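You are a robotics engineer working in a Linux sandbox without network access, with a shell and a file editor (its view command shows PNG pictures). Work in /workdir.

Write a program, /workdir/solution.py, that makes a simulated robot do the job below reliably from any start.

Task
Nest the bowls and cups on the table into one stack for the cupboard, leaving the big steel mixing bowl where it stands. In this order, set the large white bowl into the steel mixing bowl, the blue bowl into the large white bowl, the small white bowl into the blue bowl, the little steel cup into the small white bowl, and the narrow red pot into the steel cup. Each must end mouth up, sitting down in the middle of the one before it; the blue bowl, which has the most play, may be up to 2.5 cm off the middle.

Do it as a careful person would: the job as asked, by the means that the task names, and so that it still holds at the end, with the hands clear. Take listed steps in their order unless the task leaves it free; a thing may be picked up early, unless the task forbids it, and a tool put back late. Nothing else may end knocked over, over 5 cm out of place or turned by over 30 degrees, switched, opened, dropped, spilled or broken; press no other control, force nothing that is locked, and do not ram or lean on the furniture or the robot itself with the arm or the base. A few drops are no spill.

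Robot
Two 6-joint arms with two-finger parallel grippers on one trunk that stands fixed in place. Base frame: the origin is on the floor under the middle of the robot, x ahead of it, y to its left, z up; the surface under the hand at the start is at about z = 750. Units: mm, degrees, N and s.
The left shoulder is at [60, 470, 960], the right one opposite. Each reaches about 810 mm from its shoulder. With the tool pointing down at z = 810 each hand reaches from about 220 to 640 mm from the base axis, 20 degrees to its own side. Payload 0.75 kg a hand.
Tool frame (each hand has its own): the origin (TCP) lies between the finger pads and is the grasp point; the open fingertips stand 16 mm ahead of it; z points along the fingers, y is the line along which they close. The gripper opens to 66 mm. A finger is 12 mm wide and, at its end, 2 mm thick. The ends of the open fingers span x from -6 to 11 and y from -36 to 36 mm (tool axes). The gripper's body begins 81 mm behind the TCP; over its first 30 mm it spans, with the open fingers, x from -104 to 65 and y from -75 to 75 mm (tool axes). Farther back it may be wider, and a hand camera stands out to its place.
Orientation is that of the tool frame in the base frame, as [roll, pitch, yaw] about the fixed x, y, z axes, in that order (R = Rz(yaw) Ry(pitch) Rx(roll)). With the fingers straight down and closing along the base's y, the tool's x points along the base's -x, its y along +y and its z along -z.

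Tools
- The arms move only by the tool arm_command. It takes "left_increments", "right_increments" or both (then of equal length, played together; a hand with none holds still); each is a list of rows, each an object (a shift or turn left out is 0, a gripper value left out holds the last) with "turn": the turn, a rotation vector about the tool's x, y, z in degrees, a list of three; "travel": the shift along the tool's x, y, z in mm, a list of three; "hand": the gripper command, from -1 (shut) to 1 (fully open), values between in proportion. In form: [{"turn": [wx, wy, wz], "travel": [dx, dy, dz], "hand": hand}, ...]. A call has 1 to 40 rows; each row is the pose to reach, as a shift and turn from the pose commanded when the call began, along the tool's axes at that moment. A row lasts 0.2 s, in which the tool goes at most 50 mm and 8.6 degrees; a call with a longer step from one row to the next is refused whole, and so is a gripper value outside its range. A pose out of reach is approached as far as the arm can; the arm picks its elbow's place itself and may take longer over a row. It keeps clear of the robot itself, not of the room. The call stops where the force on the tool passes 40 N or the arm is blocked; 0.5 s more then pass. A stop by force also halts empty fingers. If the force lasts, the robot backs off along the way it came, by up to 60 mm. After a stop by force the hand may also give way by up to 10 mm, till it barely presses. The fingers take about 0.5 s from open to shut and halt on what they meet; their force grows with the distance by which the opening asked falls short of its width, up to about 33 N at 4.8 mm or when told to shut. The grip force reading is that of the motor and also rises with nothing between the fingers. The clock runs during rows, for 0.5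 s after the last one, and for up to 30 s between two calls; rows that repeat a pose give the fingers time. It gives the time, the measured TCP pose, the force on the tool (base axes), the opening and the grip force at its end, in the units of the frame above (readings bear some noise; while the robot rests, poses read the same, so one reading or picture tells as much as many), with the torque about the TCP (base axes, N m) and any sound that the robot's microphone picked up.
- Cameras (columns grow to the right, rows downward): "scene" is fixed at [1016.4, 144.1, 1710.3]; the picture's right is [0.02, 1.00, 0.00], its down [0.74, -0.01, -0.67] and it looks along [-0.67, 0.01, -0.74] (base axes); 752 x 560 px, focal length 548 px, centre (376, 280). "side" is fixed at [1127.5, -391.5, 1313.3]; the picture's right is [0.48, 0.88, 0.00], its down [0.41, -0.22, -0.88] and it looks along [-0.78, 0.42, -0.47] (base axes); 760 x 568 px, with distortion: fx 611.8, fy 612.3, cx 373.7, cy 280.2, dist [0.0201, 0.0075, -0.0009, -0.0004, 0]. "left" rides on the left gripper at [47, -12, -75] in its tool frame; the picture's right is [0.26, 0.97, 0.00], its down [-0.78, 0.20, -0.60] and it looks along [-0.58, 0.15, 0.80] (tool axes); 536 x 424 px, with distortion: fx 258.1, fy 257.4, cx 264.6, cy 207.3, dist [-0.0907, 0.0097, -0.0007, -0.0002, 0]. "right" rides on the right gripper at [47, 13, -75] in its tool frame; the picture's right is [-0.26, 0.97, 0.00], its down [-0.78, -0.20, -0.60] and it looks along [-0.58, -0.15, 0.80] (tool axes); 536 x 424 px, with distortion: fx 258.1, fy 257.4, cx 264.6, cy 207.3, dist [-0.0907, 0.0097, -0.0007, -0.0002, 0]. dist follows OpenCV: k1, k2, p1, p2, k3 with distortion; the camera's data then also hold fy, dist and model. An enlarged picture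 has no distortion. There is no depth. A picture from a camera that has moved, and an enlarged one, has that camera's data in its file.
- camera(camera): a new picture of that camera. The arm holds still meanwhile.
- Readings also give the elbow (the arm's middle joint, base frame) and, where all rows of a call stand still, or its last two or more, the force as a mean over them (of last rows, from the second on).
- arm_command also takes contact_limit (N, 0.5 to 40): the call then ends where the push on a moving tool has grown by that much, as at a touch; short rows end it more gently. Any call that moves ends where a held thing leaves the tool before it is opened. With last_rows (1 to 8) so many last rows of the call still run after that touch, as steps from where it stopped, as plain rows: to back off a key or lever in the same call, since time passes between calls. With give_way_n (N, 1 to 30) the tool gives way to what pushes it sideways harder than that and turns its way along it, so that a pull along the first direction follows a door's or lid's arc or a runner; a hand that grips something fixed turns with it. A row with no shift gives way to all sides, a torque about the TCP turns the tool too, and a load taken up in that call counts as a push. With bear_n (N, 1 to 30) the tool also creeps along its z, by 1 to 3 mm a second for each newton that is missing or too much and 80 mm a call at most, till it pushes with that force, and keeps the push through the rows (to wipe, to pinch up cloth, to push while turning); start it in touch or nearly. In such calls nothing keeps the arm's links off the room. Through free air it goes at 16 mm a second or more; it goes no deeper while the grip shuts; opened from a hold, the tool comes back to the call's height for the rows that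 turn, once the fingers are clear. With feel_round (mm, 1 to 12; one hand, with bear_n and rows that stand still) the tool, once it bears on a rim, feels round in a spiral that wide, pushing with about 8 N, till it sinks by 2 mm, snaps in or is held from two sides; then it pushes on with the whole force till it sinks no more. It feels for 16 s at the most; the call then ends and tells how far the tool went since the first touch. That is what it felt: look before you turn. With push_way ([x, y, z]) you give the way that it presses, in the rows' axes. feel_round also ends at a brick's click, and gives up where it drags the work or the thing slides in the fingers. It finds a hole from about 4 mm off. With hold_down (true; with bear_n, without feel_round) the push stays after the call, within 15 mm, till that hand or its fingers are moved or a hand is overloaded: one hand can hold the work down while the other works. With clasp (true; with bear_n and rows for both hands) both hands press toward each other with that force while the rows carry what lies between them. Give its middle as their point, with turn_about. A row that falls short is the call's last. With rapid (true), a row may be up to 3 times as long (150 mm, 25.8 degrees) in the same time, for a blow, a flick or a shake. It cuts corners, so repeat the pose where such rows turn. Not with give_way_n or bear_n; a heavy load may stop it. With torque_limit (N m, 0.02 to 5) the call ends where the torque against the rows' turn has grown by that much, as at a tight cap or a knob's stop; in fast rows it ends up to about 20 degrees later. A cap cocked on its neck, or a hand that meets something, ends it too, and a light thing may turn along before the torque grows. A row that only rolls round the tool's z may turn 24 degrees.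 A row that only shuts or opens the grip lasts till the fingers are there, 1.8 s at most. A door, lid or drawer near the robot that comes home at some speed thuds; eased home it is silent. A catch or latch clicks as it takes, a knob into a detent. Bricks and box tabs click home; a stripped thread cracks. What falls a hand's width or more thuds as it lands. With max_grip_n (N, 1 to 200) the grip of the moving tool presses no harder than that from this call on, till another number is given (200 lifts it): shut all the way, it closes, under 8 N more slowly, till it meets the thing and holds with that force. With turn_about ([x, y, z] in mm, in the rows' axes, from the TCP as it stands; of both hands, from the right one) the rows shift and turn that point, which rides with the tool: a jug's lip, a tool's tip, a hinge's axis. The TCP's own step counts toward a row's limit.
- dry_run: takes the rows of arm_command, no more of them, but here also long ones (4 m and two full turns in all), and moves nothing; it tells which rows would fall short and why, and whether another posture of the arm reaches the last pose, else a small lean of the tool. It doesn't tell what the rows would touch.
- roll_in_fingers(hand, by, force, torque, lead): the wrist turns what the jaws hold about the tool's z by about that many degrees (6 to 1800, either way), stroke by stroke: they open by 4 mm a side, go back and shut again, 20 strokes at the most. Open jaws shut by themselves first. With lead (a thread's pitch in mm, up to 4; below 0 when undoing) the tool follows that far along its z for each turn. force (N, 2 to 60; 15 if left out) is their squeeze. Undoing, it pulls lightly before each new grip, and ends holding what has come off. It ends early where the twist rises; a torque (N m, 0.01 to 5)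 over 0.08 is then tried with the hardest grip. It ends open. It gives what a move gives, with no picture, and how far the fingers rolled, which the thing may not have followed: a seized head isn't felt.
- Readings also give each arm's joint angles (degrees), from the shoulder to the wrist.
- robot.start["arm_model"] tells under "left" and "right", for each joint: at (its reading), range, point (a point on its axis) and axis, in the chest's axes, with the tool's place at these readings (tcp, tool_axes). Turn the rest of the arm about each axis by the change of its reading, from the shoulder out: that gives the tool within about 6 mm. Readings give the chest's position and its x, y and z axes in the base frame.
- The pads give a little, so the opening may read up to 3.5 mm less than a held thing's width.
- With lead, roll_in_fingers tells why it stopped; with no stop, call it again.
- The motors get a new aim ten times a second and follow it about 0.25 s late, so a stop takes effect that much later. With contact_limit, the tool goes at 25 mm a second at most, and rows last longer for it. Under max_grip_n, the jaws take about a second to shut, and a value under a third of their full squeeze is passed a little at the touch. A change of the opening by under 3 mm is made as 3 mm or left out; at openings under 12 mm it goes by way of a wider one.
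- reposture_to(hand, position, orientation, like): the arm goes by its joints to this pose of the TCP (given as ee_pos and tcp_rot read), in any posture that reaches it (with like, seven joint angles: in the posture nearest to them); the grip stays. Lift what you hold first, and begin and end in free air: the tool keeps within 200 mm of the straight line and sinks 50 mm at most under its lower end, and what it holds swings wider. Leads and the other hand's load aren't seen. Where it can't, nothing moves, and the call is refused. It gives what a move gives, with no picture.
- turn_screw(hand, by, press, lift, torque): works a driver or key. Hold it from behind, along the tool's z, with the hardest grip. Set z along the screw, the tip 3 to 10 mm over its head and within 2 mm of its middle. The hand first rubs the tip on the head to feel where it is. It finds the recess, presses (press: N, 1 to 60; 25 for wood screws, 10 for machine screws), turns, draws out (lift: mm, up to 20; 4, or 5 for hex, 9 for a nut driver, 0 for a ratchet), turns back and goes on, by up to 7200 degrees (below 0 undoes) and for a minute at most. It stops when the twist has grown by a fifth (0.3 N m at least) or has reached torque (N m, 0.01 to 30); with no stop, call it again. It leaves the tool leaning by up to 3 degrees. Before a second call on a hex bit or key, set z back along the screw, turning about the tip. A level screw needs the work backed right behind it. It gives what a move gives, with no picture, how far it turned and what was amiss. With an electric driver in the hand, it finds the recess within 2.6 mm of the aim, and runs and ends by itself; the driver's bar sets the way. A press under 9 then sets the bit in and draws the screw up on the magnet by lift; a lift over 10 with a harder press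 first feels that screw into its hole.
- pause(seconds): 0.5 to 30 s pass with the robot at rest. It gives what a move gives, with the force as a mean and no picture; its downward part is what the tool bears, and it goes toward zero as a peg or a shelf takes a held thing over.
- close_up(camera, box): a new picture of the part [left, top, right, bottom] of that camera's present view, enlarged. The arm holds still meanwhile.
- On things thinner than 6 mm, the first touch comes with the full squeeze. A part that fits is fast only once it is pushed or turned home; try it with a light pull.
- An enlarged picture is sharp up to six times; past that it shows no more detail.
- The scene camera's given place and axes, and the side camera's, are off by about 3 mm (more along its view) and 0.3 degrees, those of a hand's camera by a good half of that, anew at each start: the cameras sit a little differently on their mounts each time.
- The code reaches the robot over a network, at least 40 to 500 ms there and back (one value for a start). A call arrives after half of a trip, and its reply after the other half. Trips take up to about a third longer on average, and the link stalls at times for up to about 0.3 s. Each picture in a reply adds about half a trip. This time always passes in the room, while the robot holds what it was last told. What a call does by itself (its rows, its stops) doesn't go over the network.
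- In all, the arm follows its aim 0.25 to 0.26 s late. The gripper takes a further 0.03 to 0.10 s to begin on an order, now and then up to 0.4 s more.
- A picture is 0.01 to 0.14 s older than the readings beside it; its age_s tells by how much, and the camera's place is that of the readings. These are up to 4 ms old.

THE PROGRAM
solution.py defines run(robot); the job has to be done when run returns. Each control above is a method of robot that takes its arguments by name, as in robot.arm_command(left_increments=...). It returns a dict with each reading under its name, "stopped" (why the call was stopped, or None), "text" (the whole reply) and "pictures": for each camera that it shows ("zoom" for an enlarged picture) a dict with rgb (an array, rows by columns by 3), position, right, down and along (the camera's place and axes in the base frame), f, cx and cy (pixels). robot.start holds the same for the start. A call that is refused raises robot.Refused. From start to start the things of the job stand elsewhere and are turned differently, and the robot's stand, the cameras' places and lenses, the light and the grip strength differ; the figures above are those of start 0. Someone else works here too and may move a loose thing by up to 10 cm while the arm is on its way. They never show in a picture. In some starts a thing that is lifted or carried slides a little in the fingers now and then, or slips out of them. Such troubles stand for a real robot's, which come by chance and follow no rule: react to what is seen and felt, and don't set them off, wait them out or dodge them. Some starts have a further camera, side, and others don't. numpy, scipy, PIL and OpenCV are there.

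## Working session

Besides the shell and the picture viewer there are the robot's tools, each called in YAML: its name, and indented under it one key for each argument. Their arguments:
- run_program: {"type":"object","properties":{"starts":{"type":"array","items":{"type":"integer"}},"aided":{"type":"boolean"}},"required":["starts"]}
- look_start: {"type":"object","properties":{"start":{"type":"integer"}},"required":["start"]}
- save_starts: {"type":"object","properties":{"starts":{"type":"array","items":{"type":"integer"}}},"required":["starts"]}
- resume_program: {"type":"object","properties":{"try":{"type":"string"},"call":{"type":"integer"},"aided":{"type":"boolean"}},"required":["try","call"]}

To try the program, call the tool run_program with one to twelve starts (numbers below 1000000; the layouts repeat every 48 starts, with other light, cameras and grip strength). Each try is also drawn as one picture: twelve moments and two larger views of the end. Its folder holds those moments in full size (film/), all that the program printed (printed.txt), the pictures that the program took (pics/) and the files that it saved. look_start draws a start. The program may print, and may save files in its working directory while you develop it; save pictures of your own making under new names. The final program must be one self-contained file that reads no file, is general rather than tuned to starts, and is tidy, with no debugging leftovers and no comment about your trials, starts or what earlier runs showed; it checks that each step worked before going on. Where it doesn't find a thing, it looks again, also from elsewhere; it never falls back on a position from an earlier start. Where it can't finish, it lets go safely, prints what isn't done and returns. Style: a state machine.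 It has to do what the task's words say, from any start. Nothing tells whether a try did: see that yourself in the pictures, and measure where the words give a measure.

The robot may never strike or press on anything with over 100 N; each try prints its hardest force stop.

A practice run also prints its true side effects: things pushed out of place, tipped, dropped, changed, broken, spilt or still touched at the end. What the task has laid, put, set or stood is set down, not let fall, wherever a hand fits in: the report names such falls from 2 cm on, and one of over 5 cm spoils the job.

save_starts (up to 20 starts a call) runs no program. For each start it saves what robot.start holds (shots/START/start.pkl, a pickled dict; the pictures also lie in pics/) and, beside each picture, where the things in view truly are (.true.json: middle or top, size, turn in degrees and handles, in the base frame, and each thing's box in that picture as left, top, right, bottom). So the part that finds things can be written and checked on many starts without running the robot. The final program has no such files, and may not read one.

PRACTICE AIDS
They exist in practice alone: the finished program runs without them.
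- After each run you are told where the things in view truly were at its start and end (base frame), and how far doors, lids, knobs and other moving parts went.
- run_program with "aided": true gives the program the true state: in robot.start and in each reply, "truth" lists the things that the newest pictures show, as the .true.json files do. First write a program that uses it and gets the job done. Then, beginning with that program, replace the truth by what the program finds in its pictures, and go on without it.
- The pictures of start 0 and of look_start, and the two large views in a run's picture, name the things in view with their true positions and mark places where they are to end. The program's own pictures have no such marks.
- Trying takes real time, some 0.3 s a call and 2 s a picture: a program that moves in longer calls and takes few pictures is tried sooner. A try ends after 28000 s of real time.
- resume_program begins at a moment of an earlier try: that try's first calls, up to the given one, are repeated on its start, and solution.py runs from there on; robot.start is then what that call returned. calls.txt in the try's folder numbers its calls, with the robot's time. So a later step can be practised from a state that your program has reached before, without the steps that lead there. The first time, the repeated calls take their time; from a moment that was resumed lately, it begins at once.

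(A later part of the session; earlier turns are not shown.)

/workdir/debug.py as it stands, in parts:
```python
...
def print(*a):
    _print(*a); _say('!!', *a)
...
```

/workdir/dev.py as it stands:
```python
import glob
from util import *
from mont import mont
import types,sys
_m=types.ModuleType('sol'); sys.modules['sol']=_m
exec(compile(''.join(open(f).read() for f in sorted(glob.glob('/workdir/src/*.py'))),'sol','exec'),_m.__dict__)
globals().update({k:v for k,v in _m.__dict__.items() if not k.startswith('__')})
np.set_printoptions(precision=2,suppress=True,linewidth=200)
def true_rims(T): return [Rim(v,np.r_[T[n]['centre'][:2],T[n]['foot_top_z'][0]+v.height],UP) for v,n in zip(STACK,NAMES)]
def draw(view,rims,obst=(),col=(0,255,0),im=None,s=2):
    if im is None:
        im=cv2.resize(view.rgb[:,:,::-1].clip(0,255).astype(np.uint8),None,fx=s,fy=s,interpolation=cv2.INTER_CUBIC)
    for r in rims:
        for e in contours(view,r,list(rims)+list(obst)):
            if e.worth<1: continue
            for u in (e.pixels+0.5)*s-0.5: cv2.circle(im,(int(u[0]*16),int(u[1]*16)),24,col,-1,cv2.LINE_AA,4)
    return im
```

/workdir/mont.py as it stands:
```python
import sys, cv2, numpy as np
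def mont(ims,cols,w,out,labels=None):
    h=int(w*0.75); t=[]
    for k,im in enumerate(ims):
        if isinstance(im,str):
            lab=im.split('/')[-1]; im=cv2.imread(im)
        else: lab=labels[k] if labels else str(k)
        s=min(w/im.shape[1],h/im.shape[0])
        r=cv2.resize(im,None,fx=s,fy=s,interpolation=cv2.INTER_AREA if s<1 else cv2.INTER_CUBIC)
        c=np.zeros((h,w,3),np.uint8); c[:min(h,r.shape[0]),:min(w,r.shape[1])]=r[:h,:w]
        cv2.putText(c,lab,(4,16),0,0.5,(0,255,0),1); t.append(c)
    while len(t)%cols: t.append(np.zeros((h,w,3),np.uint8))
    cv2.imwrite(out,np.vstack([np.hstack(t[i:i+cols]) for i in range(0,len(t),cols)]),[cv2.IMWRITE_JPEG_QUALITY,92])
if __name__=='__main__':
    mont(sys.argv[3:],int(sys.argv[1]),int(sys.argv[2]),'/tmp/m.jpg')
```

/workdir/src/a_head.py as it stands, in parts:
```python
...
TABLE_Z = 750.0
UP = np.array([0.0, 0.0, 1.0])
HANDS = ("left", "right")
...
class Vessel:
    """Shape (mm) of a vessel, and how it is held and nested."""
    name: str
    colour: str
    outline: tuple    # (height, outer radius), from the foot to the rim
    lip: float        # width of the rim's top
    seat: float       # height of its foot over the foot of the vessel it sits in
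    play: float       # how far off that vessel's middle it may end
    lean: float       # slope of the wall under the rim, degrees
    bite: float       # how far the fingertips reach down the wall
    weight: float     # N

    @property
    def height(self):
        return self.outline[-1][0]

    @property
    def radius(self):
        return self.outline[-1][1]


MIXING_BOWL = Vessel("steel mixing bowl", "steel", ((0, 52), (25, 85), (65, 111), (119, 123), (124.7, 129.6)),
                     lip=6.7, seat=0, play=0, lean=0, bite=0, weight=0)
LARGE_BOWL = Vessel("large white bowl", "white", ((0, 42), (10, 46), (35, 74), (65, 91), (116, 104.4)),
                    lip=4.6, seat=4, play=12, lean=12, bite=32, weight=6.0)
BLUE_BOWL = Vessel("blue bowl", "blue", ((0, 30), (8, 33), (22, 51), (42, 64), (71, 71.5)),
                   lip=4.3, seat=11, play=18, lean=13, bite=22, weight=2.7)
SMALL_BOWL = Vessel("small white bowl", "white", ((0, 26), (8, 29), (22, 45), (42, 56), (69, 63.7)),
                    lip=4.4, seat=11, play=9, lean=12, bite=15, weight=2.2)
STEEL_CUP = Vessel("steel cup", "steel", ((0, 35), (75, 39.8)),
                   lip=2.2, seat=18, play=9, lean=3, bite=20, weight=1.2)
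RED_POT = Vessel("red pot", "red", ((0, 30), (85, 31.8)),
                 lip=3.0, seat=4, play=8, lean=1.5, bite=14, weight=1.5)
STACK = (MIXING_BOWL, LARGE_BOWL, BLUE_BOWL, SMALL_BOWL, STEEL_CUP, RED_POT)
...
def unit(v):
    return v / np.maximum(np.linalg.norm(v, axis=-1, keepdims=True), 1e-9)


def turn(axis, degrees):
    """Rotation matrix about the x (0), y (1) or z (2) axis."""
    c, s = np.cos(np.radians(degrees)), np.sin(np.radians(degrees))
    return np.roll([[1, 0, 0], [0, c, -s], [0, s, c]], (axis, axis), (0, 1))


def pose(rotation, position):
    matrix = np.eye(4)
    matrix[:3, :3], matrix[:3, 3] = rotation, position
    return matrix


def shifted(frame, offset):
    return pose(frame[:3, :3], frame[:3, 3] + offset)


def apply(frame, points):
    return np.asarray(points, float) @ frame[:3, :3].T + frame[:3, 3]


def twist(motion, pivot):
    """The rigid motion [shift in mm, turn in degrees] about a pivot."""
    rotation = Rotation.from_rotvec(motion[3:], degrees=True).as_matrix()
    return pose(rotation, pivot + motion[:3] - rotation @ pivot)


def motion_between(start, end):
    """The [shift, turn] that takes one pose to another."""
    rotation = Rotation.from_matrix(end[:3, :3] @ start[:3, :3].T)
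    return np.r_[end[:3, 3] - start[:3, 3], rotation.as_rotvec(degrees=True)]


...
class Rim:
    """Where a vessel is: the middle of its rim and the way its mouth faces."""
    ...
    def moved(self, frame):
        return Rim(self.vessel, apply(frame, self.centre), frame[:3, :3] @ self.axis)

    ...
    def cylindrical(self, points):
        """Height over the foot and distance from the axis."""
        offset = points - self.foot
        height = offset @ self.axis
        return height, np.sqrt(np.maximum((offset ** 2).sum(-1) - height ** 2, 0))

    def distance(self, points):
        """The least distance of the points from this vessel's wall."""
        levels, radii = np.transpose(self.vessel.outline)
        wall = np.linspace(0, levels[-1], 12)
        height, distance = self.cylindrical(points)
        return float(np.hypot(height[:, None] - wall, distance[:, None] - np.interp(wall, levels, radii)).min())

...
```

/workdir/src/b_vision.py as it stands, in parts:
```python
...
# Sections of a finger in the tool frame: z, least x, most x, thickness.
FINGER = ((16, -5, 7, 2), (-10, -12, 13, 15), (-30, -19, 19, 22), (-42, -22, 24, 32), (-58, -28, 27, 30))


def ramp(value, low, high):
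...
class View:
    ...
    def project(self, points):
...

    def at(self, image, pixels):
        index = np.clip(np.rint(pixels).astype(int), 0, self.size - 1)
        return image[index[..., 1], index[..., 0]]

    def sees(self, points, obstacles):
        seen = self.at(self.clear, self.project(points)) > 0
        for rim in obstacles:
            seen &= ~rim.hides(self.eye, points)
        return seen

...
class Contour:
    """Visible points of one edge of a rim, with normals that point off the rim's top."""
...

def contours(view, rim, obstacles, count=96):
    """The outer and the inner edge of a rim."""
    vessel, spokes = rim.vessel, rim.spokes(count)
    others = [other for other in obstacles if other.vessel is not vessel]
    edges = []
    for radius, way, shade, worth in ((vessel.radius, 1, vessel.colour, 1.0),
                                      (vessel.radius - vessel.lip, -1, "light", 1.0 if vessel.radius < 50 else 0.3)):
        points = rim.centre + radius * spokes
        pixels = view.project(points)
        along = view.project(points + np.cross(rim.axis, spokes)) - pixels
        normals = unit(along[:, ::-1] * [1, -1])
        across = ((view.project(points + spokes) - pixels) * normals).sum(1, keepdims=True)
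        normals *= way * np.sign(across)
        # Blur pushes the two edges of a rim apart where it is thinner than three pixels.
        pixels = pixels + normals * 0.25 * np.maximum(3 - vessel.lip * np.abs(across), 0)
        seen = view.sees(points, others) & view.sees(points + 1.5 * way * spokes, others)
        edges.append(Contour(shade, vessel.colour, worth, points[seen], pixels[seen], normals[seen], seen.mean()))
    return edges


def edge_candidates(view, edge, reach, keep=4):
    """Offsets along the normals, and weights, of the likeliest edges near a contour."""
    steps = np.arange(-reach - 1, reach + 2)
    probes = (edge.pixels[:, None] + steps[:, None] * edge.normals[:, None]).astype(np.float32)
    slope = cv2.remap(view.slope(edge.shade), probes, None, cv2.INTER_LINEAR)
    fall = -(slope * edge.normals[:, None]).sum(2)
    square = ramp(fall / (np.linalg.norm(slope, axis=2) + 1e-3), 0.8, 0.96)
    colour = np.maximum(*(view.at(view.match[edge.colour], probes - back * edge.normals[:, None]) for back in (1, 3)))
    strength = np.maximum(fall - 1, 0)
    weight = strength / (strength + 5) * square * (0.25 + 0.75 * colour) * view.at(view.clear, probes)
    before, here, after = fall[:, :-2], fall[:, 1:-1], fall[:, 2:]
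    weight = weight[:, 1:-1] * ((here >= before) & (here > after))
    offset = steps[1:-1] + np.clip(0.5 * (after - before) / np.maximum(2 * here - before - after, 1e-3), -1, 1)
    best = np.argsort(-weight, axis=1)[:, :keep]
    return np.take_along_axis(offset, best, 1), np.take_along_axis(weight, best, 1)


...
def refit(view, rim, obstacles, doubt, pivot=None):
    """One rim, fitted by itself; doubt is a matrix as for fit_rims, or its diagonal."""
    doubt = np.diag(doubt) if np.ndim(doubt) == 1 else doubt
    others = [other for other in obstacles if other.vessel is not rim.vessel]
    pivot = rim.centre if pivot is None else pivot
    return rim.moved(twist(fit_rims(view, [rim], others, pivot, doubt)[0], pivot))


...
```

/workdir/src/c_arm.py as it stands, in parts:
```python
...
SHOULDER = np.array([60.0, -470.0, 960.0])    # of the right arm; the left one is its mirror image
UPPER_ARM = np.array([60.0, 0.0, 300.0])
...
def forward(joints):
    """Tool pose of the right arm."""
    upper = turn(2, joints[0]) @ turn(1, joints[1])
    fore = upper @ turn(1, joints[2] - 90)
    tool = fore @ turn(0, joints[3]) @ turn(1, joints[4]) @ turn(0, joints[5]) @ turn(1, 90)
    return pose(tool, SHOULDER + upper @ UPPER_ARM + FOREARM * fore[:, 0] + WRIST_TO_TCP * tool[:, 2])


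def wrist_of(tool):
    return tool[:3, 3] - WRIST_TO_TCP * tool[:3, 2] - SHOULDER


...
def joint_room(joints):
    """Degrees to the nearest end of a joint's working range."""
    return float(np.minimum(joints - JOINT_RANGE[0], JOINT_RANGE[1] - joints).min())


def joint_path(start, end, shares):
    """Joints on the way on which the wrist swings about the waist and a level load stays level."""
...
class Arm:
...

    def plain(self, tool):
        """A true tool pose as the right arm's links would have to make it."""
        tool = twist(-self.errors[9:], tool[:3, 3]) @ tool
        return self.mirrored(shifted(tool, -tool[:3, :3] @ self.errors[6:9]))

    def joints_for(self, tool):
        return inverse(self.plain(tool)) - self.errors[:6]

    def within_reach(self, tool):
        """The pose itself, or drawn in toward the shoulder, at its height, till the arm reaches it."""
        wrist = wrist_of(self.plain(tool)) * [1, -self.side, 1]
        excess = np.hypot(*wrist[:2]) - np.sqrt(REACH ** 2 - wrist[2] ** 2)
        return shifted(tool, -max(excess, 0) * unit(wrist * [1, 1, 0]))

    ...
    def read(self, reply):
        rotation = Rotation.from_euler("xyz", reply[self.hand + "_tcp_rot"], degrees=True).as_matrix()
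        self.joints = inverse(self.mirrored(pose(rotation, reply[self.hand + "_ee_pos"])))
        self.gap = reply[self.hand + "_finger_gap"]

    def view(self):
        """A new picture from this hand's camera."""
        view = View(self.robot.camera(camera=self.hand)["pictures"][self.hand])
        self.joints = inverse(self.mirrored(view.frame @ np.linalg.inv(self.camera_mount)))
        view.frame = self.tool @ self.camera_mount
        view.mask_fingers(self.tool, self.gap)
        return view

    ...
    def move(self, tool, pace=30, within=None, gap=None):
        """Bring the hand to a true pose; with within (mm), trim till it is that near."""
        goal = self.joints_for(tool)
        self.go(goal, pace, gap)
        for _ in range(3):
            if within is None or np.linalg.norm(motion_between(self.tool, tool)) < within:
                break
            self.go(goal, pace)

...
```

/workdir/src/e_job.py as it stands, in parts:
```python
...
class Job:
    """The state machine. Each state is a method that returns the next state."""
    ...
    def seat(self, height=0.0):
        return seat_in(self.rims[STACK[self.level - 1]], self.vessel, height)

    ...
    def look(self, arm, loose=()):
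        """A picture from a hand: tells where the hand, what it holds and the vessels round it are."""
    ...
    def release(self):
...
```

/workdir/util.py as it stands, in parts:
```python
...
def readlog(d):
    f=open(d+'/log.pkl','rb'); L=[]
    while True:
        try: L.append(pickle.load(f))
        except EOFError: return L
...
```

View /tmp/m.jpg

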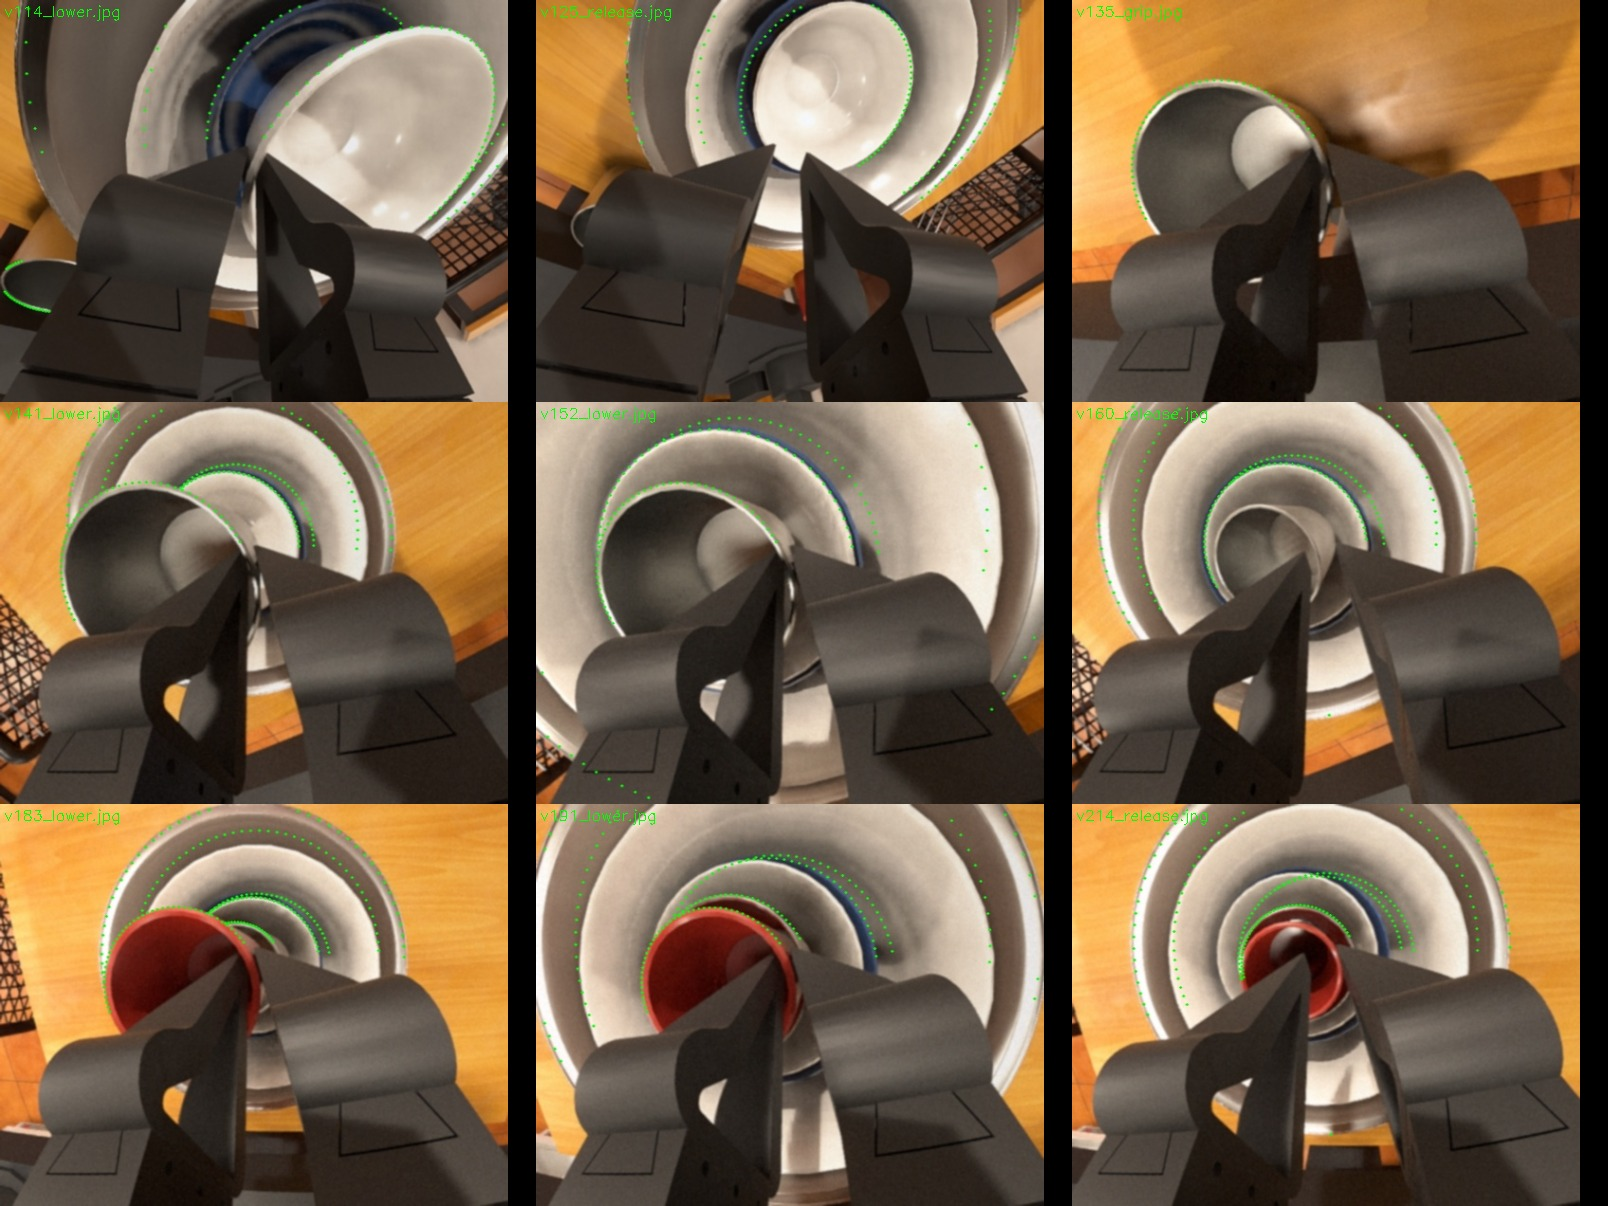

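```bash
cd /workdir
cat >> dev.py <<'E'
def pics(run):
    """call number -> (tag, picture, state before, truth)"""
    out={}; n=-1; st=None
    for name,tag,k,o in readlog(run):
        if name=='state': st=k; continue
        n+=1
        for c,p in o['pictures'].items():
            p=dict(p,rgb=cv2.imdecode(p['rgb'],1))
            if n==0: out['start_'+c]=p
            else: out[n]=(tag,p,st if c in HANDS else None,o.get('truth'),c)
        if n==0: out['start']=dict(o,pictures={c:out['start_'+c] for c in o['pictures']})
    return out
class FakeRobot:
    def __init__(s,P): s.start=P['start']; s.P=P
    def camera(s,camera): return {'pictures':{camera:s.pic}}
def restore(P,n):
    tag,p,st,truth,c=P[n]
    r=FakeRobot(P); r.pic=p
    job=Job(r); arm=job.arms[HANDS.index(st['hand'])]; job.arm=arm
    job.level=st['level']; job.rims={STACK[i]:Rim(STACK[i],c,a) for i,c,a in st['rims']}
    arm.errors=st['errors'].copy(); arm.covariance=st['cov'].copy(); arm.gap=st['gap']; arm.looked_from=st['looked']
    arm.held=st['held'] and Rim(STACK[st['held'][0]],*st['held'][1:])
    return job,arm
E
cat > /tmp/a.py <<'E'
import sys; sys.path.insert(0,'/workdir')
from dev import *
P=pics('runs/009_start9')
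ims=[]
for n in (131,137,139,141,152,160):
    job,arm=restore(P,n); view=arm.view()
    im=cv2.resize(P[n][1]['rgb'][60:290,40:330,::-1],None,fx=2,fy=2,interpolation=cv2.INTER_CUBIC)
    ims.append(im)
cv2.imwrite('/tmp/m.jpg',np.vstack([np.hstack(ims[:3]),np.hstack(ims[3:])]))
E
python3 /tmp/a.py
```

```text
(no output)
```

View /tmp/m.jpg

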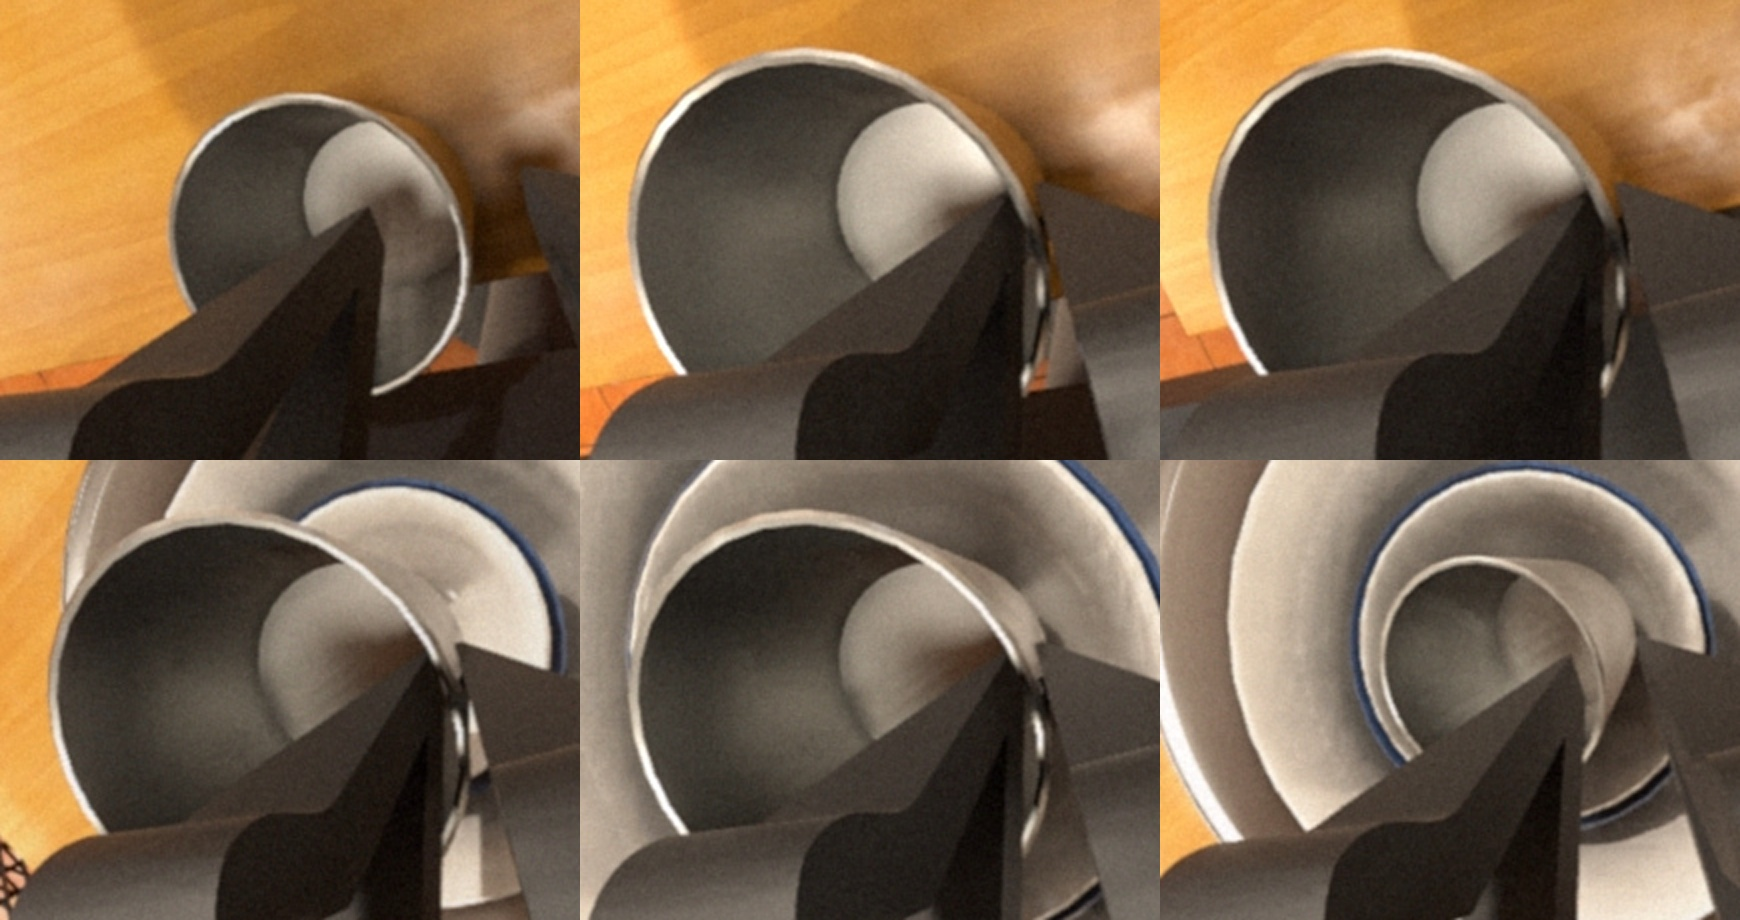

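```bash
cd /workdir && python3 - <<'E'
s=open('src/b_vision.py').read()
old=s[s.index('def contours('):s.index('def edge_candidates')]
new='''def contours(view, rim, obstacles, count=96):
    """The outer and the inner edge of a rim and, in the steel cup, the edge of its bright floor."""
    vessel, spokes = rim.vessel, rim.spokes(count)
    others = [other for other in obstacles if other.vessel is not vessel]
    circles = [(0, vessel.radius, 1, vessel.colour, 0.3 if vessel is STEEL_CUP else 1.0),
               (0, vessel.radius - vessel.lip, -1, "light", 1.0 if vessel.radius < 50 else 0.3)]
    if vessel is STEEL_CUP:
        circles.append((*CUP_FLOOR, 1, "light", 0.9))
    edges = []
    for depth, radius, way, shade, worth in circles:
        points = rim.centre - depth * rim.axis + radius * spokes
        pixels = view.project(points)
        along = view.project(points + np.cross(rim.axis, spokes)) - pixels
        normals = unit(along[:, ::-1] * [1, -1])
        across = ((view.project(points + spokes) - pixels) * normals).sum(1, keepdims=True)
        normals *= way * np.sign(across)
        if depth:
            seen = view.sees(points, others + [rim]) & view.sees(points - 6 * rim.axis * 0.5, [rim])
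        else:
            seen = view.sees(points, others) & view.sees(points + 1.5 * way * spokes, others)
            # Blur pushes the two edges of a rim apart where it is thinner than three pixels.
            pixels = pixels + normals * 0.25 * np.maximum(3 - vessel.lip * np.abs(across), 0)
        edges.append(Contour(shade, vessel.colour, worth, points[seen], pixels[seen], normals[seen], seen.mean()))
    return edges


'''
s=s.replace(old,new).replace("FINGER = (","CUP_FLOOR = [71.0, 33.0]\nFINGER = (")
open('src/b_vision.py','w').write(s)
E
cat > /tmp/a.py <<'E'
import sys; sys.path.insert(0,'/workdir')
from dev import *
P=pics('runs/009_start9')
for n in (100,129,131,133,137,139,141,152):
    job,arm=restore(P,n)
    if arm.held: view=arm.view(); rim=arm.held.moved(arm.tool)
    else:
        CUP_FLOOR[1]=5; view,_=job.look(arm); rim=job.rims[STEEL_CUP]
    print(n)
    for r in (30,31,32,33,34,35,36):
        CUP_FLOOR[1]=r
        f=refit(view,rim,[],[3,3,3,4,4,0])
        out=[]
        for e in contours(view,f,[]):
            if len(e.points)<3: out.append('-'); continue
            o,w=edge_candidates(view,e,3); ok=w[:,0]>0.15
            out.append(f'{ok.sum()}/{len(ok)} {np.mean(o[ok,0]):.2f}±{np.std(o[ok,0]):.2f}')
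        print('  ',r,f.centre-rim.centre,np.degrees(f.axis[:2]),out)
E
python3 /tmp/a.py 2>/dev/null
```

```text
100
   30 [0.18 0.6  0.5 ] [ 0.2  -0.37] ['96/96 0.29±0.12', '96/96 0.07±0.11', '-']
   31 [0.18 0.6  0.5 ] [ 0.2  -0.37] ['96/96 0.29±0.12', '96/96 0.07±0.11', '-']
   32 [0.18 0.6  0.5 ] [ 0.2  -0.37] ['96/96 0.29±0.12', '96/96 0.07±0.11', '-']
   33 [0.18 0.6  0.5 ] [ 0.2  -0.37] ['96/96 0.29±0.12', '96/96 0.07±0.11', '-']
   34 [0.18 0.6  0.5 ] [ 0.2  -0.37] ['96/96 0.29±0.12', '96/96 0.07±0.11', '-']
   35 [0.18 0.6  0.5 ] [ 0.2  -0.37] ['96/96 0.29±0.12', '96/96 0.07±0.11', '-']
   36 [-0.04 -0.28 -0.17] [0.15 0.03] ['96/96 0.29±0.15', '96/96 0.07±0.17', '9/96 1.36±1.95']
129
   30 [-0.1  -0.12  0.99] [-0.16 -0.13] ['74/74 0.01±0.72', '60/74 0.01±0.41', '68/86 0.08±0.89']
   31 [-0.04 -0.07  1.03] [0.8  0.11] ['73/74 0.04±0.73', '60/74 -0.02±0.40', '65/80 -0.39±1.29']
   32 [ 0.05 -0.05  1.39] [1.91 0.38] ['74/74 0.02±0.73', '61/74 0.02±0.40', '44/71 0.24±0.71']
   33 [ 0.12 -0.01  1.42] [2.82 0.61] ['74/74 0.06±0.75', '61/74 -0.01±0.41', '39/64 0.09±0.65']
   34 [0.2  0.01 1.54] [3.68 0.94] ['74/74 0.09±0.78', '61/74 -0.04±0.45', '40/60 0.21±1.12']
   35 [ 0.28 -0.01  1.78] [4.63 1.09] ['74/74 0.13±0.69', '61/74 -0.04±0.48', '39/57 0.13±1.01']
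   36 [-0.02 -0.01  0.12] [ 2.6  -2.95] ['74/74 -0.02±0.77', '60/73 0.02±0.32', '7/7 -1.32±0.47']
131
   30 [-0.11  0.02 -0.6 ] [-1.66 -0.47] ['66/66 -0.34±0.83', '56/65 -0.22±0.75', '44/49 -0.14±1.05']
   31 [-0.04 -0.04 -0.03] [-0.73  0.08] ['66/66 -0.40±0.77', '56/65 -0.16±0.65', '41/46 0.26±1.18']
   32 [ 0.03 -0.    0.05] [-0.14  0.41] ['66/66 -0.32±0.76', '57/65 -0.26±0.65', '37/45 -0.21±0.76']
   33 [ 0.1  -0.03  0.48] [0.75 0.82] ['66/66 -0.33±0.74', '57/65 -0.24±0.61', '29/42 -0.37±1.14']
   34 [ 0.16 -0.05  0.83] [1.51 1.2 ] ['66/66 -0.33±0.76', '57/65 -0.25±0.61', '26/41 0.07±0.99']
   35 [ 0.24 -0.1   1.21] [2.24 1.59] ['66/66 -0.35±0.82', '57/65 -0.25±0.63', '26/39 -0.22±0.87']
   36 [ 0.35  0.14 -0.62] [ 5.82 -6.16] ['64/66 -0.67±0.94', '53/65 -0.00±1.11', '-']
133
   30 [-0.19 -0.18 -0.42] [-1.79 -0.32] ['60/62 -1.31±1.01', '60/61 -0.28±0.96', '32/39 0.11±1.02']
   31 [-0.09 -0.13 -0.12] [-1.1   0.18] ['60/63 -1.21±1.03', '60/61 -0.28±0.91', '31/39 -0.33±1.14']
   32 [ 0.02 -0.11  0.21] [-0.32  0.6 ] ['61/63 -1.15±1.09', '58/60 -0.37±0.91', '27/37 -0.57±0.97']
   33 [ 0.11 -0.13  0.61] [0.52 0.93] ['61/63 -1.19±1.15', '58/60 -0.36±0.95', '22/36 -0.37±0.77']
   34 [ 0.21 -0.17  1.02] [1.4  1.18] ['63/63 -1.25±1.24', '59/60 -0.34±1.05', '23/35 -0.32±1.22']
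   35 [ 0.29 -0.15  1.22] [2.16 1.2 ] ['62/63 -1.38±1.29', '59/60 -0.24±1.08', '22/34 -0.88±1.15']
   36 [-0.06  0.05 -0.4 ] [-0.05 -0.93] ['60/62 -1.17±0.95', '60/61 -0.29±0.86', '1/32 0.09±0.00']
137
   30 [-0.81 -1.89  1.4 ] [-2.92 -0.43] ['45/45 -1.20±1.11', '44/44 -0.34±0.81', '39/39 0.10±0.87']
   31 [-0.83 -1.89  1.95] [-2.25  0.25] ['45/45 -1.07±1.02', '44/44 -0.48±0.85', '36/37 -0.06±0.51']
   32 [-0.78 -1.71  2.34] [-1.54  1.  ] ['45/45 -0.90±0.89', '44/44 -0.52±0.92', '34/35 -0.11±0.54']
   33 [-0.77 -1.66  2.85] [-0.91  1.72] ['45/45 -0.79±0.84', '44/44 -0.60±1.07', '32/33 -0.13±0.64']
   34 [-0.66 -1.27  3.07] [-0.21  2.53] ['45/45 -0.48±0.92', '38/44 -0.34±0.86', '32/32 -0.30±1.01']
   35 [-0.68 -1.27  3.6 ] [0.36 3.14] ['45/45 -0.36±0.98', '39/44 -0.19±0.98', '30/30 -0.35±1.23']
   36 [-0.39 -0.99 -0.16] [-2.73 -1.46] ['45/45 -0.95±0.94', '44/44 -0.52±0.88', '1/17 -2.88±0.00']
139
   30 [-0.57 -0.82  0.69] [-2.48  0.59] ['44/45 -0.80±1.09', '42/44 -0.37±0.93', '37/38 0.14±0.68']
   31 [-0.58 -0.85  1.23] [-1.8   1.23] ['44/45 -0.72±1.04', '41/44 -0.17±0.93', '35/36 0.04±0.54']
   32 [-0.6  -0.9   1.79] [-1.14  1.87] ['45/45 -0.66±1.01', '39/44 -0.03±0.59', '33/34 -0.02±0.54']
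   33 [-0.64 -0.98  2.42] [-0.52  2.52] ['45/45 -0.60±0.99', '38/44 -0.15±0.26', '32/33 -0.08±0.65']
   34 [-0.69 -1.08  3.06] [0.05 3.15] ['44/45 -0.54±1.00', '39/44 -0.09±0.55', '31/32 -0.38±0.92']
   35 [-0.69 -1.12  3.57] [0.69 3.67] ['44/45 -0.48±1.01', '39/44 -0.10±0.62', '29/30 -0.46±1.02']
   36 [ 1.56  2.53 -5.47] [ 1.18 -4.52] ['46/47 -0.26±1.04', '43/47 -0.13±1.13', '10/10 -0.14±0.60']
141
   30 [-0.89 -0.58  0.82] [-2.28  1.82] ['33/45 -1.17±1.55', '45/45 -0.05±0.30', '33/37 -0.11±1.07']
   31 [-0.97 -0.68  1.44] [-1.47  2.16] ['33/45 -1.02±1.44', '45/45 -0.07±0.23', '33/36 -0.08±1.03']
   32 [-0.99 -0.74  1.95] [-0.63  2.36] ['34/45 -1.02±1.42', '45/45 -0.09±0.22', '28/34 0.01±0.45']
   33 [-1.06 -0.84  2.54] [0.18 2.63] ['32/45 -1.13±1.16', '45/45 -0.10±0.28', '28/33 -0.21±0.64']
   34 [-1.12 -0.93  3.12] [0.93 2.89] ['33/45 -1.08±1.10', '44/44 -0.11±0.40', '25/31 -0.26±0.67']
   35 [-1.15 -0.99  3.65] [1.72 3.12] ['33/45 -1.03±1.05', '43/43 -0.15±0.51', '25/31 -0.43±0.92']
   36 [-0.18 -0.04  0.09] [-0.67  0.8 ] ['36/46 -1.25±1.19', '45/45 -0.09±0.24', '5/16 -0.00±0.15']
152
   30 [-2.1  -1.78  3.18] [-2.81  2.49] ['36/45 -0.06±1.32', '44/44 -0.02±0.24', '31/36 0.01±0.68']
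   31 [-2.18 -1.87  3.79] [-2.02  2.82] ['38/45 -0.11±1.44', '44/44 -0.03±0.16', '32/35 -0.19±0.95']
   32 [-2.2  -1.91  4.3 ] [-1.16  3.02] ['40/45 -0.27±1.56', '44/44 -0.04±0.15', '28/33 -0.08±0.38']
   33 [-2.31 -2.03  4.95] [-0.42  3.36] ['39/45 -0.50±1.47', '44/44 -0.06±0.23', '28/32 -0.22±0.78']
   34 [-2.29 -2.03  5.4 ] [0.42 3.53] ['40/45 -0.39±1.53', '44/44 -0.09±0.37', '25/31 -0.29±0.64']
   35 [-2.31 -2.08  5.92] [1.19 3.77] ['42/45 -0.36±1.65', '44/44 -0.10±0.50', '24/30 -0.42±0.78']
   36 [-1.43 -1.24  2.37] [-1.53  1.44] ['40/45 -0.21±1.50', '45/45 -0.02±0.16', '17/17 0.17±0.75']
```

```bash
cd /workdir && python3 - <<'E'
s=open('src/b_vision.py').read()
s=s.replace("0.3 if vessel is STEEL_CUP else 1.0),","1.0),")
s=s.replace("""            seen = view.sees(points, others + [rim]) & view.sees(points - 6 * rim.axis * 0.5, [rim])
""","""            sight = view.eye - points
            at_mouth = points + sight * depth / (sight @ rim.axis)[:, None]
            seen = view.sees(points, others) & (rim.cylindrical(at_mouth)[1] < vessel.radius - 5)
""")
open('src/b_vision.py','w').write(s)
s=open('src/a_head.py').read()
s=s.replace("(75, 39.8)","(75, 39.5)").replace("lip=2.2","lip=1.9")
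open('src/a_head.py','w').write(s)
E
sed -i 's/for r in (30,31,32,33,34,35,36)/for r in (31,32,33)/; s/(100,129,131,133,137,139,141,152)/(129,131,133,137,139,141,143,146,152,156)/' /tmp/a.py; python3 /tmp/a.py 2>/dev/null
```

```text
129
   31 [ 0.   -0.1   0.65] [0.23 0.21] ['74/74 0.09±0.71', '61/74 0.15±0.38', '40/52 -0.86±1.28']
   32 [ 0.08 -0.09  0.95] [1.1  0.64] ['74/74 0.08±0.72', '60/74 0.16±0.39', '28/50 -0.06±0.11']
   33 [ 0.16 -0.08  1.12] [1.87 1.07] ['74/74 0.10±0.74', '60/74 0.16±0.43', '26/46 -0.11±0.17']
131
   31 [-0.04 -0.03 -0.14] [-0.8 -0. ] ['66/66 0.04±0.71', '57/65 -0.05±0.67', '31/33 0.16±1.08']
   32 [ 0.02 -0.02  0.03] [-0.3   0.43] ['66/66 0.09±0.70', '57/65 -0.08±0.62', '27/31 -0.42±0.71']
   33 [ 0.09 -0.04  0.4 ] [0.6  0.77] ['66/66 0.09±0.68', '57/65 -0.08±0.58', '20/30 -0.09±0.59']
133
   31 [-0.07 -0.09 -0.12] [-0.83  0.11] ['61/62 -0.38±0.98', '60/61 -0.45±0.95', '24/25 -0.55±1.08']
   32 [ 0.02 -0.07  0.19] [-0.    0.38] ['61/63 -0.30±0.90', '58/60 -0.52±0.91', '18/24 -0.35±0.88']
   33 [ 0.1  -0.03  0.44] [0.8  0.52] ['62/63 -0.25±0.95', '58/60 -0.44±0.98', '18/24 -0.82±1.20']
137
   31 [-0.64 -1.43  1.58] [-1.96  0.35] ['45/45 -0.08±0.84', '44/44 -0.46±0.94', '28/28 0.02±0.25']
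   32 [-0.71 -1.57  2.27] [-1.47  1.05] ['45/45 -0.04±0.80', '44/44 -0.48±1.00', '27/27 -0.04±0.20']
   33 [-0.79 -1.73  2.97] [-1.    1.75] ['45/45 0.01±0.79', '44/44 -0.51±1.08', '26/26 -0.09±0.33']
139
   31 [-0.65 -1.23  1.47] [-1.7   0.98] ['44/45 -0.04±0.88', '41/44 -0.24±0.72', '28/28 0.06±0.28']
   32 [-0.74 -1.4   2.2 ] [-1.22  1.67] ['44/45 -0.02±0.84', '40/44 -0.20±0.69', '27/27 -0.00±0.20']
   33 [-0.85 -1.6   2.97] [-0.77  2.36] ['44/45 0.06±0.94', '42/44 -0.33±0.91', '26/26 -0.07±0.34']
141
   31 [-0.63 -0.2   0.96] [-1.16  2.09] ['38/45 -0.58±1.12', '45/45 -0.28±0.44', '25/28 0.02±0.32']
   32 [-0.68 -0.29  1.56] [-0.38  2.39] ['38/45 -0.56±1.06', '45/45 -0.28±0.47', '22/26 -0.03±0.35']
   33 [-0.83 -0.45  2.28] [0.28 2.82] ['38/45 -0.56±1.02', '45/45 -0.28±0.52', '23/26 -0.17±0.58']
143
   31 [-1.46 -1.02  1.57] [-2.32  1.8 ] ['44/45 -0.77±1.14', '45/45 -0.41±0.39', '25/28 -0.02±0.45']
   32 [-1.51 -1.1   2.1 ] [-1.51  2.04] ['43/45 -0.75±1.09', '45/45 -0.42±0.41', '22/26 -0.09±0.56']
   33 [-1.6  -1.21  2.72] [-0.78  2.37] ['43/45 -0.72±1.03', '45/45 -0.44±0.47', '23/26 -0.31±0.90']
146
   31 [-1.92 -1.49  2.53] [-3.03  2.79] ['45/45 -0.26±1.27', '45/45 -0.03±0.34', '28/28 -0.15±0.67']
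   32 [-1.97 -1.52  3.07] [-2.23  3.07] ['45/45 -0.22±1.19', '45/45 -0.07±0.40', '25/26 -0.27±0.82']
   33 [-2.14 -1.66  3.8 ] [-1.57  3.51] ['45/45 -0.22±1.16', '45/45 -0.08±0.47', '25/26 -0.31±0.78']
152
   31 [-1.77 -1.5   3.46] [-1.61  2.7 ] ['40/45 -0.05±1.22', '45/45 0.07±0.40', '25/28 -0.16±0.81']
   32 [-1.86 -1.6   4.08] [-0.87  3.04] ['40/45 -0.04±1.19', '45/45 0.05±0.42', '23/26 -0.19±0.67']
   33 [-1.92 -1.65  4.66] [-0.15  3.43] ['42/45 0.16±1.27', '44/44 0.03±0.51', '23/26 -0.28±0.76']
156
   31 [-1.73 -1.49  3.76] [-1.03  2.95] ['40/45 0.05±1.34', '45/45 0.07±0.43', '24/27 -0.18±0.70']
   32 [-1.75 -1.51  4.29] [-0.26  3.31] ['40/45 0.10±1.29', '44/44 0.05±0.49', '23/26 -0.21±0.69']
   33 [-1.82 -1.6   4.87] [0.47 3.62] ['40/45 0.02±1.18', '44/44 0.03±0.52', '21/26 -0.11±0.38']
```

```bash
cd /workdir && python3 - <<'E'
import re
s=open('src/b_vision.py').read()
s=s.replace("CUP_FLOOR = [71.0, 33.0]\n","")
s=s.replace("(-58, -28, 27, 30))\n","(-58, -28, 27, 30))\nCUP_FLOOR = (71.0, 32.0)    # depth under the rim, and radius\n")
s=s.replace('''    def at(self, image, pixels):''','''    def mask_limb(self, points, width):
        thickness = width * self.focal[0] / np.linalg.norm(points - self.eye, axis=1).min()
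        cv2.polylines(self.clear, [self.project(points).astype(np.int32)], False, 0, int(thickness))

    def at(self, image, pixels):''')
open('src/b_vision.py','w').write(s)

s=open('src/a_head.py').read()
s=s.replace('''    weight: float     # N
''','''    weight: float     # N
    rock: float       # degrees by which it may be tipped as it is set down
''')
s=s.replace("weight=0)","weight=0, rock=0)").replace("weight=6.0)","weight=6.0, rock=6)").replace("weight=2.7)","weight=2.7, rock=15)").replace("weight=2.2)","weight=2.2, rock=3)").replace("weight=1.2)","weight=1.2, rock=0)").replace("bite=14, weight=1.5)","bite=13, weight=1.5, rock=0)").replace("seat=18","seat=19")
open('src/a_head.py','w').write(s)

s=open('src/c_arm.py').read()
s=s.replace('''    def plain(self, tool):''','''    @property
    def limb(self):
        """Shoulder, elbow, wrist and TCP."""
        tool = forward(self.joints)
        elbow = turn(2, self.joints[0]) @ turn(1, self.joints[1]) @ UPPER_ARM
        return np.array([SHOULDER, SHOULDER + elbow, SHOULDER + wrist_of(tool), tool[:3, 3]]) * [1, -self.side, 1]

    def plain(self, tool):''')
s=s.replace('''        for _ in range(3):
            if within is None or np.linalg.norm(motion_between(self.tool, tool)) < within:''','''        for _ in range(4):
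            if within is None or np.linalg.norm(motion_between(self.tool, tool) * [1, 1, 0.5, 1, 1, 0.5]) < within:''')
open('src/c_arm.py','w').write(s)

s=open('src/a_head.py').read()
s=s.replace('''        wall = np.linspace(0, levels[-1], 12)
        height, distance = self.cylindrical(points)
        return float(np.hypot(height[:, None] - wall, distance[:, None] - np.interp(wall, levels, radii)).min())''','''        wall, half = np.linspace(0, levels[-1], 24), self.vessel.lip / 2
        height, distance = self.cylindrical(points[:, None])
        return float(np.hypot(height - wall, distance + half - np.interp(wall, levels, radii)).min() - half)''')
open('src/a_head.py','w').write(s)
E
cat > src/d_plan.py <<'E'

# ------------------------------------------------------------------- planning

STACK_TOP = TABLE_Z + MIXING_BOWL.height
CARRY_Z = STACK_TOP + 28     # of a carried vessel's foot
TRAVEL_Z = STACK_TOP + 70    # of the TCP of an empty hand
SHELF_EDGE_X, SHELF_TOP_Z = 175.0, 838.0    # the robot's own shelf, which bears the arms
OPENING, LOOSENED = 30.0, 13.0              # finger gaps to take a wall, and to let it go

BODY = np.array([(x, y, -81) for x in (-30, 0, 30) for y in range(-75, 76, 15)]
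                + [(x, y, -81) for x in (48, 65) for y in (-25, 0, 25)]
                + [(x, y, z) for x, z in ((-50, -105), (-70, -104), (-87, -98), (-104, -92)) for y in (-24, 0, 24)],
                float)
FINGER_BACK = np.array([[np.interp(-z, -np.array(FINGER)[:, 0], np.array(FINGER)[:, column]) for column in (edge, 3)] + [z]
                        for z in range(-58, 3, 4) for edge in (1, 2)])


def clearance(tool, rims, gap):
    """Room round the hand, from these vessels, the table and the robot's shelf and arm bases.

    The fingers' place is known far better than the body's, so their room counts threefold.
    """
    fingers = apply(tool, np.vstack([(FINGER_BACK + [0, gap / 2, 0]) * [1, side, 1] for side in (1, -1)]))
    body = apply(tool, BODY)
    x, y, z = np.vstack([body, fingers]).T
    from_base = np.hypot(x - SHOULDER[0], np.abs(y) + SHOULDER[1])
    fixed = [np.hypot(np.maximum(beside, 0), np.maximum(above, 0)).min()
             for beside, above in ((x - SHELF_EDGE_X, z - SHELF_TOP_Z), (from_base - 115, z - SHELF_TOP_Z - 12),
                                   (from_base - 85, z - SHOULDER[2]), (0 * x, z - TABLE_Z))]
    return min(fixed + [min(rim.distance(body), 3 * rim.distance(fingers)) for rim in rims])


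@dataclass(frozen=True, eq=False)
class Pinch:
    """A way to take a vessel by its wall."""
    arm: Arm
    outward: np.ndarray    # from the vessel's middle toward the fingers
    swing: float           # degrees by which the fingers slant along the wall, which adds reach

    def wall(self, rim):
        """The pinched point of the rim, and the axes of a hand that points straight down the wall."""
        vessel = rim.vessel
        outward = unit(self.outward - (self.outward @ rim.axis) * rim.axis)
        down = -unit(rim.axis + np.tan(np.radians(vessel.lean)) * outward)
        along = self.arm.side * np.cross(outward, rim.axis)
        return pose(np.column_stack([along, np.cross(down, along), down]),
                    rim.centre + (0.985 * vessel.radius - vessel.lip / 2) * outward)

    def tool(self, rim, clear=None):
        """The tool pose that holds the rim or, with clear, has its fingertips that far over it."""
        bite = rim.vessel.bite
        slant = turn(1, self.swing)
        tips = np.array([0.6 * bite * np.tan(np.radians(self.swing)), 0, bite if clear is None else -clear])
        return self.wall(rim) @ pose(slant, tips - FINGER[0][0] * slant[:, 2])

    def lookout(self, rim):
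        """Where the hand stops on its way to look at the vessel."""
        tool = self.tool(rim, clear=20)
        return self.arm.within_reach(shifted(tool, max(TRAVEL_Z - tool[2, 3], 70) * UP))


def seat_in(container, vessel):
    """The rim of a vessel that sits in the middle of the container."""
    return Rim(vessel, container.foot + (vessel.seat + vessel.height) * container.axis, container.axis)


def entry_height(vessel):
    """From this height over its seat down, a vessel has to be on the container's axis."""
    return STEEL_CUP.height + 12 if vessel is RED_POT else 45


def carried_to(tool, held, goal, spin=0.0, rock=0.0):
    """The tool pose that brings the held rim to the goal.

    It is turned least from the given pose, then spun about the goal's axis, and then rocked
    on the far edge of the vessel's foot, which draws the outer finger off the container's wall.
    """
    rim = held.moved(tool)
    upright = Rotation.align_vectors([goal.axis], [rim.axis])[0]
    rotation = (Rotation.from_rotvec(spin * goal.axis, degrees=True) * upright).as_matrix()
    there = pose(rotation, goal.centre - rotation @ rim.centre) @ tool
    hinge = unit(np.cross(there[:3, 3] - goal.centre, goal.axis))
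    edge = goal.foot + goal.vessel.outline[0][1] * np.cross(hinge, goal.axis)
    return twist(np.r_[0, 0, 0, rock * hinge], edge) @ there


def strain(arm, tools, room):
    """A cost for working at these poses with this much room round the hand; infinite where it can't be done."""
    joints = np.array([arm.joints_for(tool) for tool in tools])
    if joint_room(joints) < 0 or room < 4:
        return np.inf
    return (max(45 - joints[:, 2].min(), 0) ** 2 / 15 + max(joints[:, 2].max() - 155, 0)
            + max(25 - joints[:, 4].min(), 0) + max(10 - joint_room(joints), 0) * 2
            + np.abs(joints[:, 3]).max() / 10 + max(30 - room, 0) ** 2 / 10)


@dataclass(frozen=True, eq=False)
class Setting:
    """A way to set a held vessel on its seat."""
    cost: float
    tool: np.ndarray
    rock: float


def plan_setting(arm, tool, held, seat, rims):
    """The best setting, or None."""
    options = []
    for spin in range(-180, 180, 8):
        for rock in np.arange(0, seat.vessel.rock + 1, 3 if seat.vessel.rock > 6 else 1.5):
            there = carried_to(tool, held, seat, spin, rock)
            poses = [there, shifted(there, entry_height(seat.vessel) * seat.axis)]
            if joint_room(arm.joints_for(poses[1])) < 0:
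                break
            roll = abs(arm.joints_for(there)[5] + 90)
            cost = strain(arm, poses, clearance(there, rims, LOOSENED)) + roll / 10 + rock
            if np.isfinite(cost):
                options.append(Setting(cost, there, rock))
    return min(options, key=lambda setting: setting.cost, default=None)


def plan_pinches(arms, rim, seat, rims):
    """The ways to take this vessel to its seat, best first."""
    others = [other for other in rims if other.vessel is not rim.vessel]
    options = []
    for arm in arms:
        for swing in range(0, 43, 6):
            sample = Pinch(arm, seat.spokes(1)[0], swing).tool(seat)
            setting = plan_setting(arm, sample, seat.moved(np.linalg.inv(sample)), seat, others)
            if setting is None:
                continue
            cost = setting.cost + abs(swing - (24 if rim.vessel.radius < 50 else 0)) * 0.7
            for outward in rim.spokes(36):
                pinch = Pinch(arm, outward, swing)
                tool = pinch.tool(rim)
                joints, final = arm.joints_for(tool), arm.joints_for(setting.tool)
                if joint_room(joints) < 0:
                    continue
                total = (cost + strain(arm, [tool, pinch.tool(rim, clear=30)], clearance(tool, others, OPENING))
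                         + abs(final[5] - joints[5]) / 30)
                if np.isfinite(total) and joint_room(joint_path(joints, final, np.linspace(0, 1, 12))) >= 0:
                    options.append((total, pinch))
    return [pinch for _, pinch in sorted(options, key=lambda option: option[0])]

E
cat t_plan.py
```

```text
from dev import *
import time
class R: pass
seen=set()
for i in [0,1,3,6,9,23,26,28,39,40,41,42]:
    s,T=load(i); r=R(); r.start=s; arms=[Arm(r,h) for h in HANDS]; rims=true_rims(T); t=time.time(); out=f'{i} {rims[0].centre[:2]}\n'
    for k in range(1,6):
        seat=seat_in(rims[k-1],STACK[k]); P=plan_pinches(arms,rims[k],seat,rims); oth=rims[:k]+rims[k+1:]
        if not P: out+='   NONE\n'
        else:
            p=P[0]; tool=p.tool(rims[k]); c,there=plan_setting(p.arm,tool,rims[k].moved(np.linalg.inv(tool)),seat,oth)
            if i in (26,41,39,9) or c>40: out+=f'   {k} {p.arm.hand[0]} sw{p.swing} {p.arm.joints_for(tool).astype(int)} cl{clearance(tool,oth,30):.0f} -> {p.arm.joints_for(there).astype(int)} cl{clearance(there,oth,0):.0f} c{c:.0f}\n'
        rims[k]=seat
    print(out,round(time.time()-t,1),end=' | ')
L=readlog('runs/007_start9'); ims=[]
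for n,tag,k,o in L:
    if 'left_ee_pos' in o: last=o
    if tag in('serving bowl:down','fruit bowl:set','dosing cup:down') and 'zoom' in o['pictures']:
        h='left' if 'serv' in tag else 'right'; v=View(o['pictures']['zoom']); tool=pose(Rot.from_euler('xyz',last[h+'_tcp_rot'],degrees=True).as_matrix(),last[h+'_ee_pos'])
        im=(255*(v.rgb[:,:,::-1]/255)**0.6).astype(np.uint8).copy()
        for u in v.project(apply(tool,np.vstack([BODY,[[0,0,16]]]))): cv2.circle(im,(int(u[0]),int(u[1])),2,(0,255,0),-1)
        ims.append(im)
mont(ims,3,640,'/tmp/m.jpg')
```

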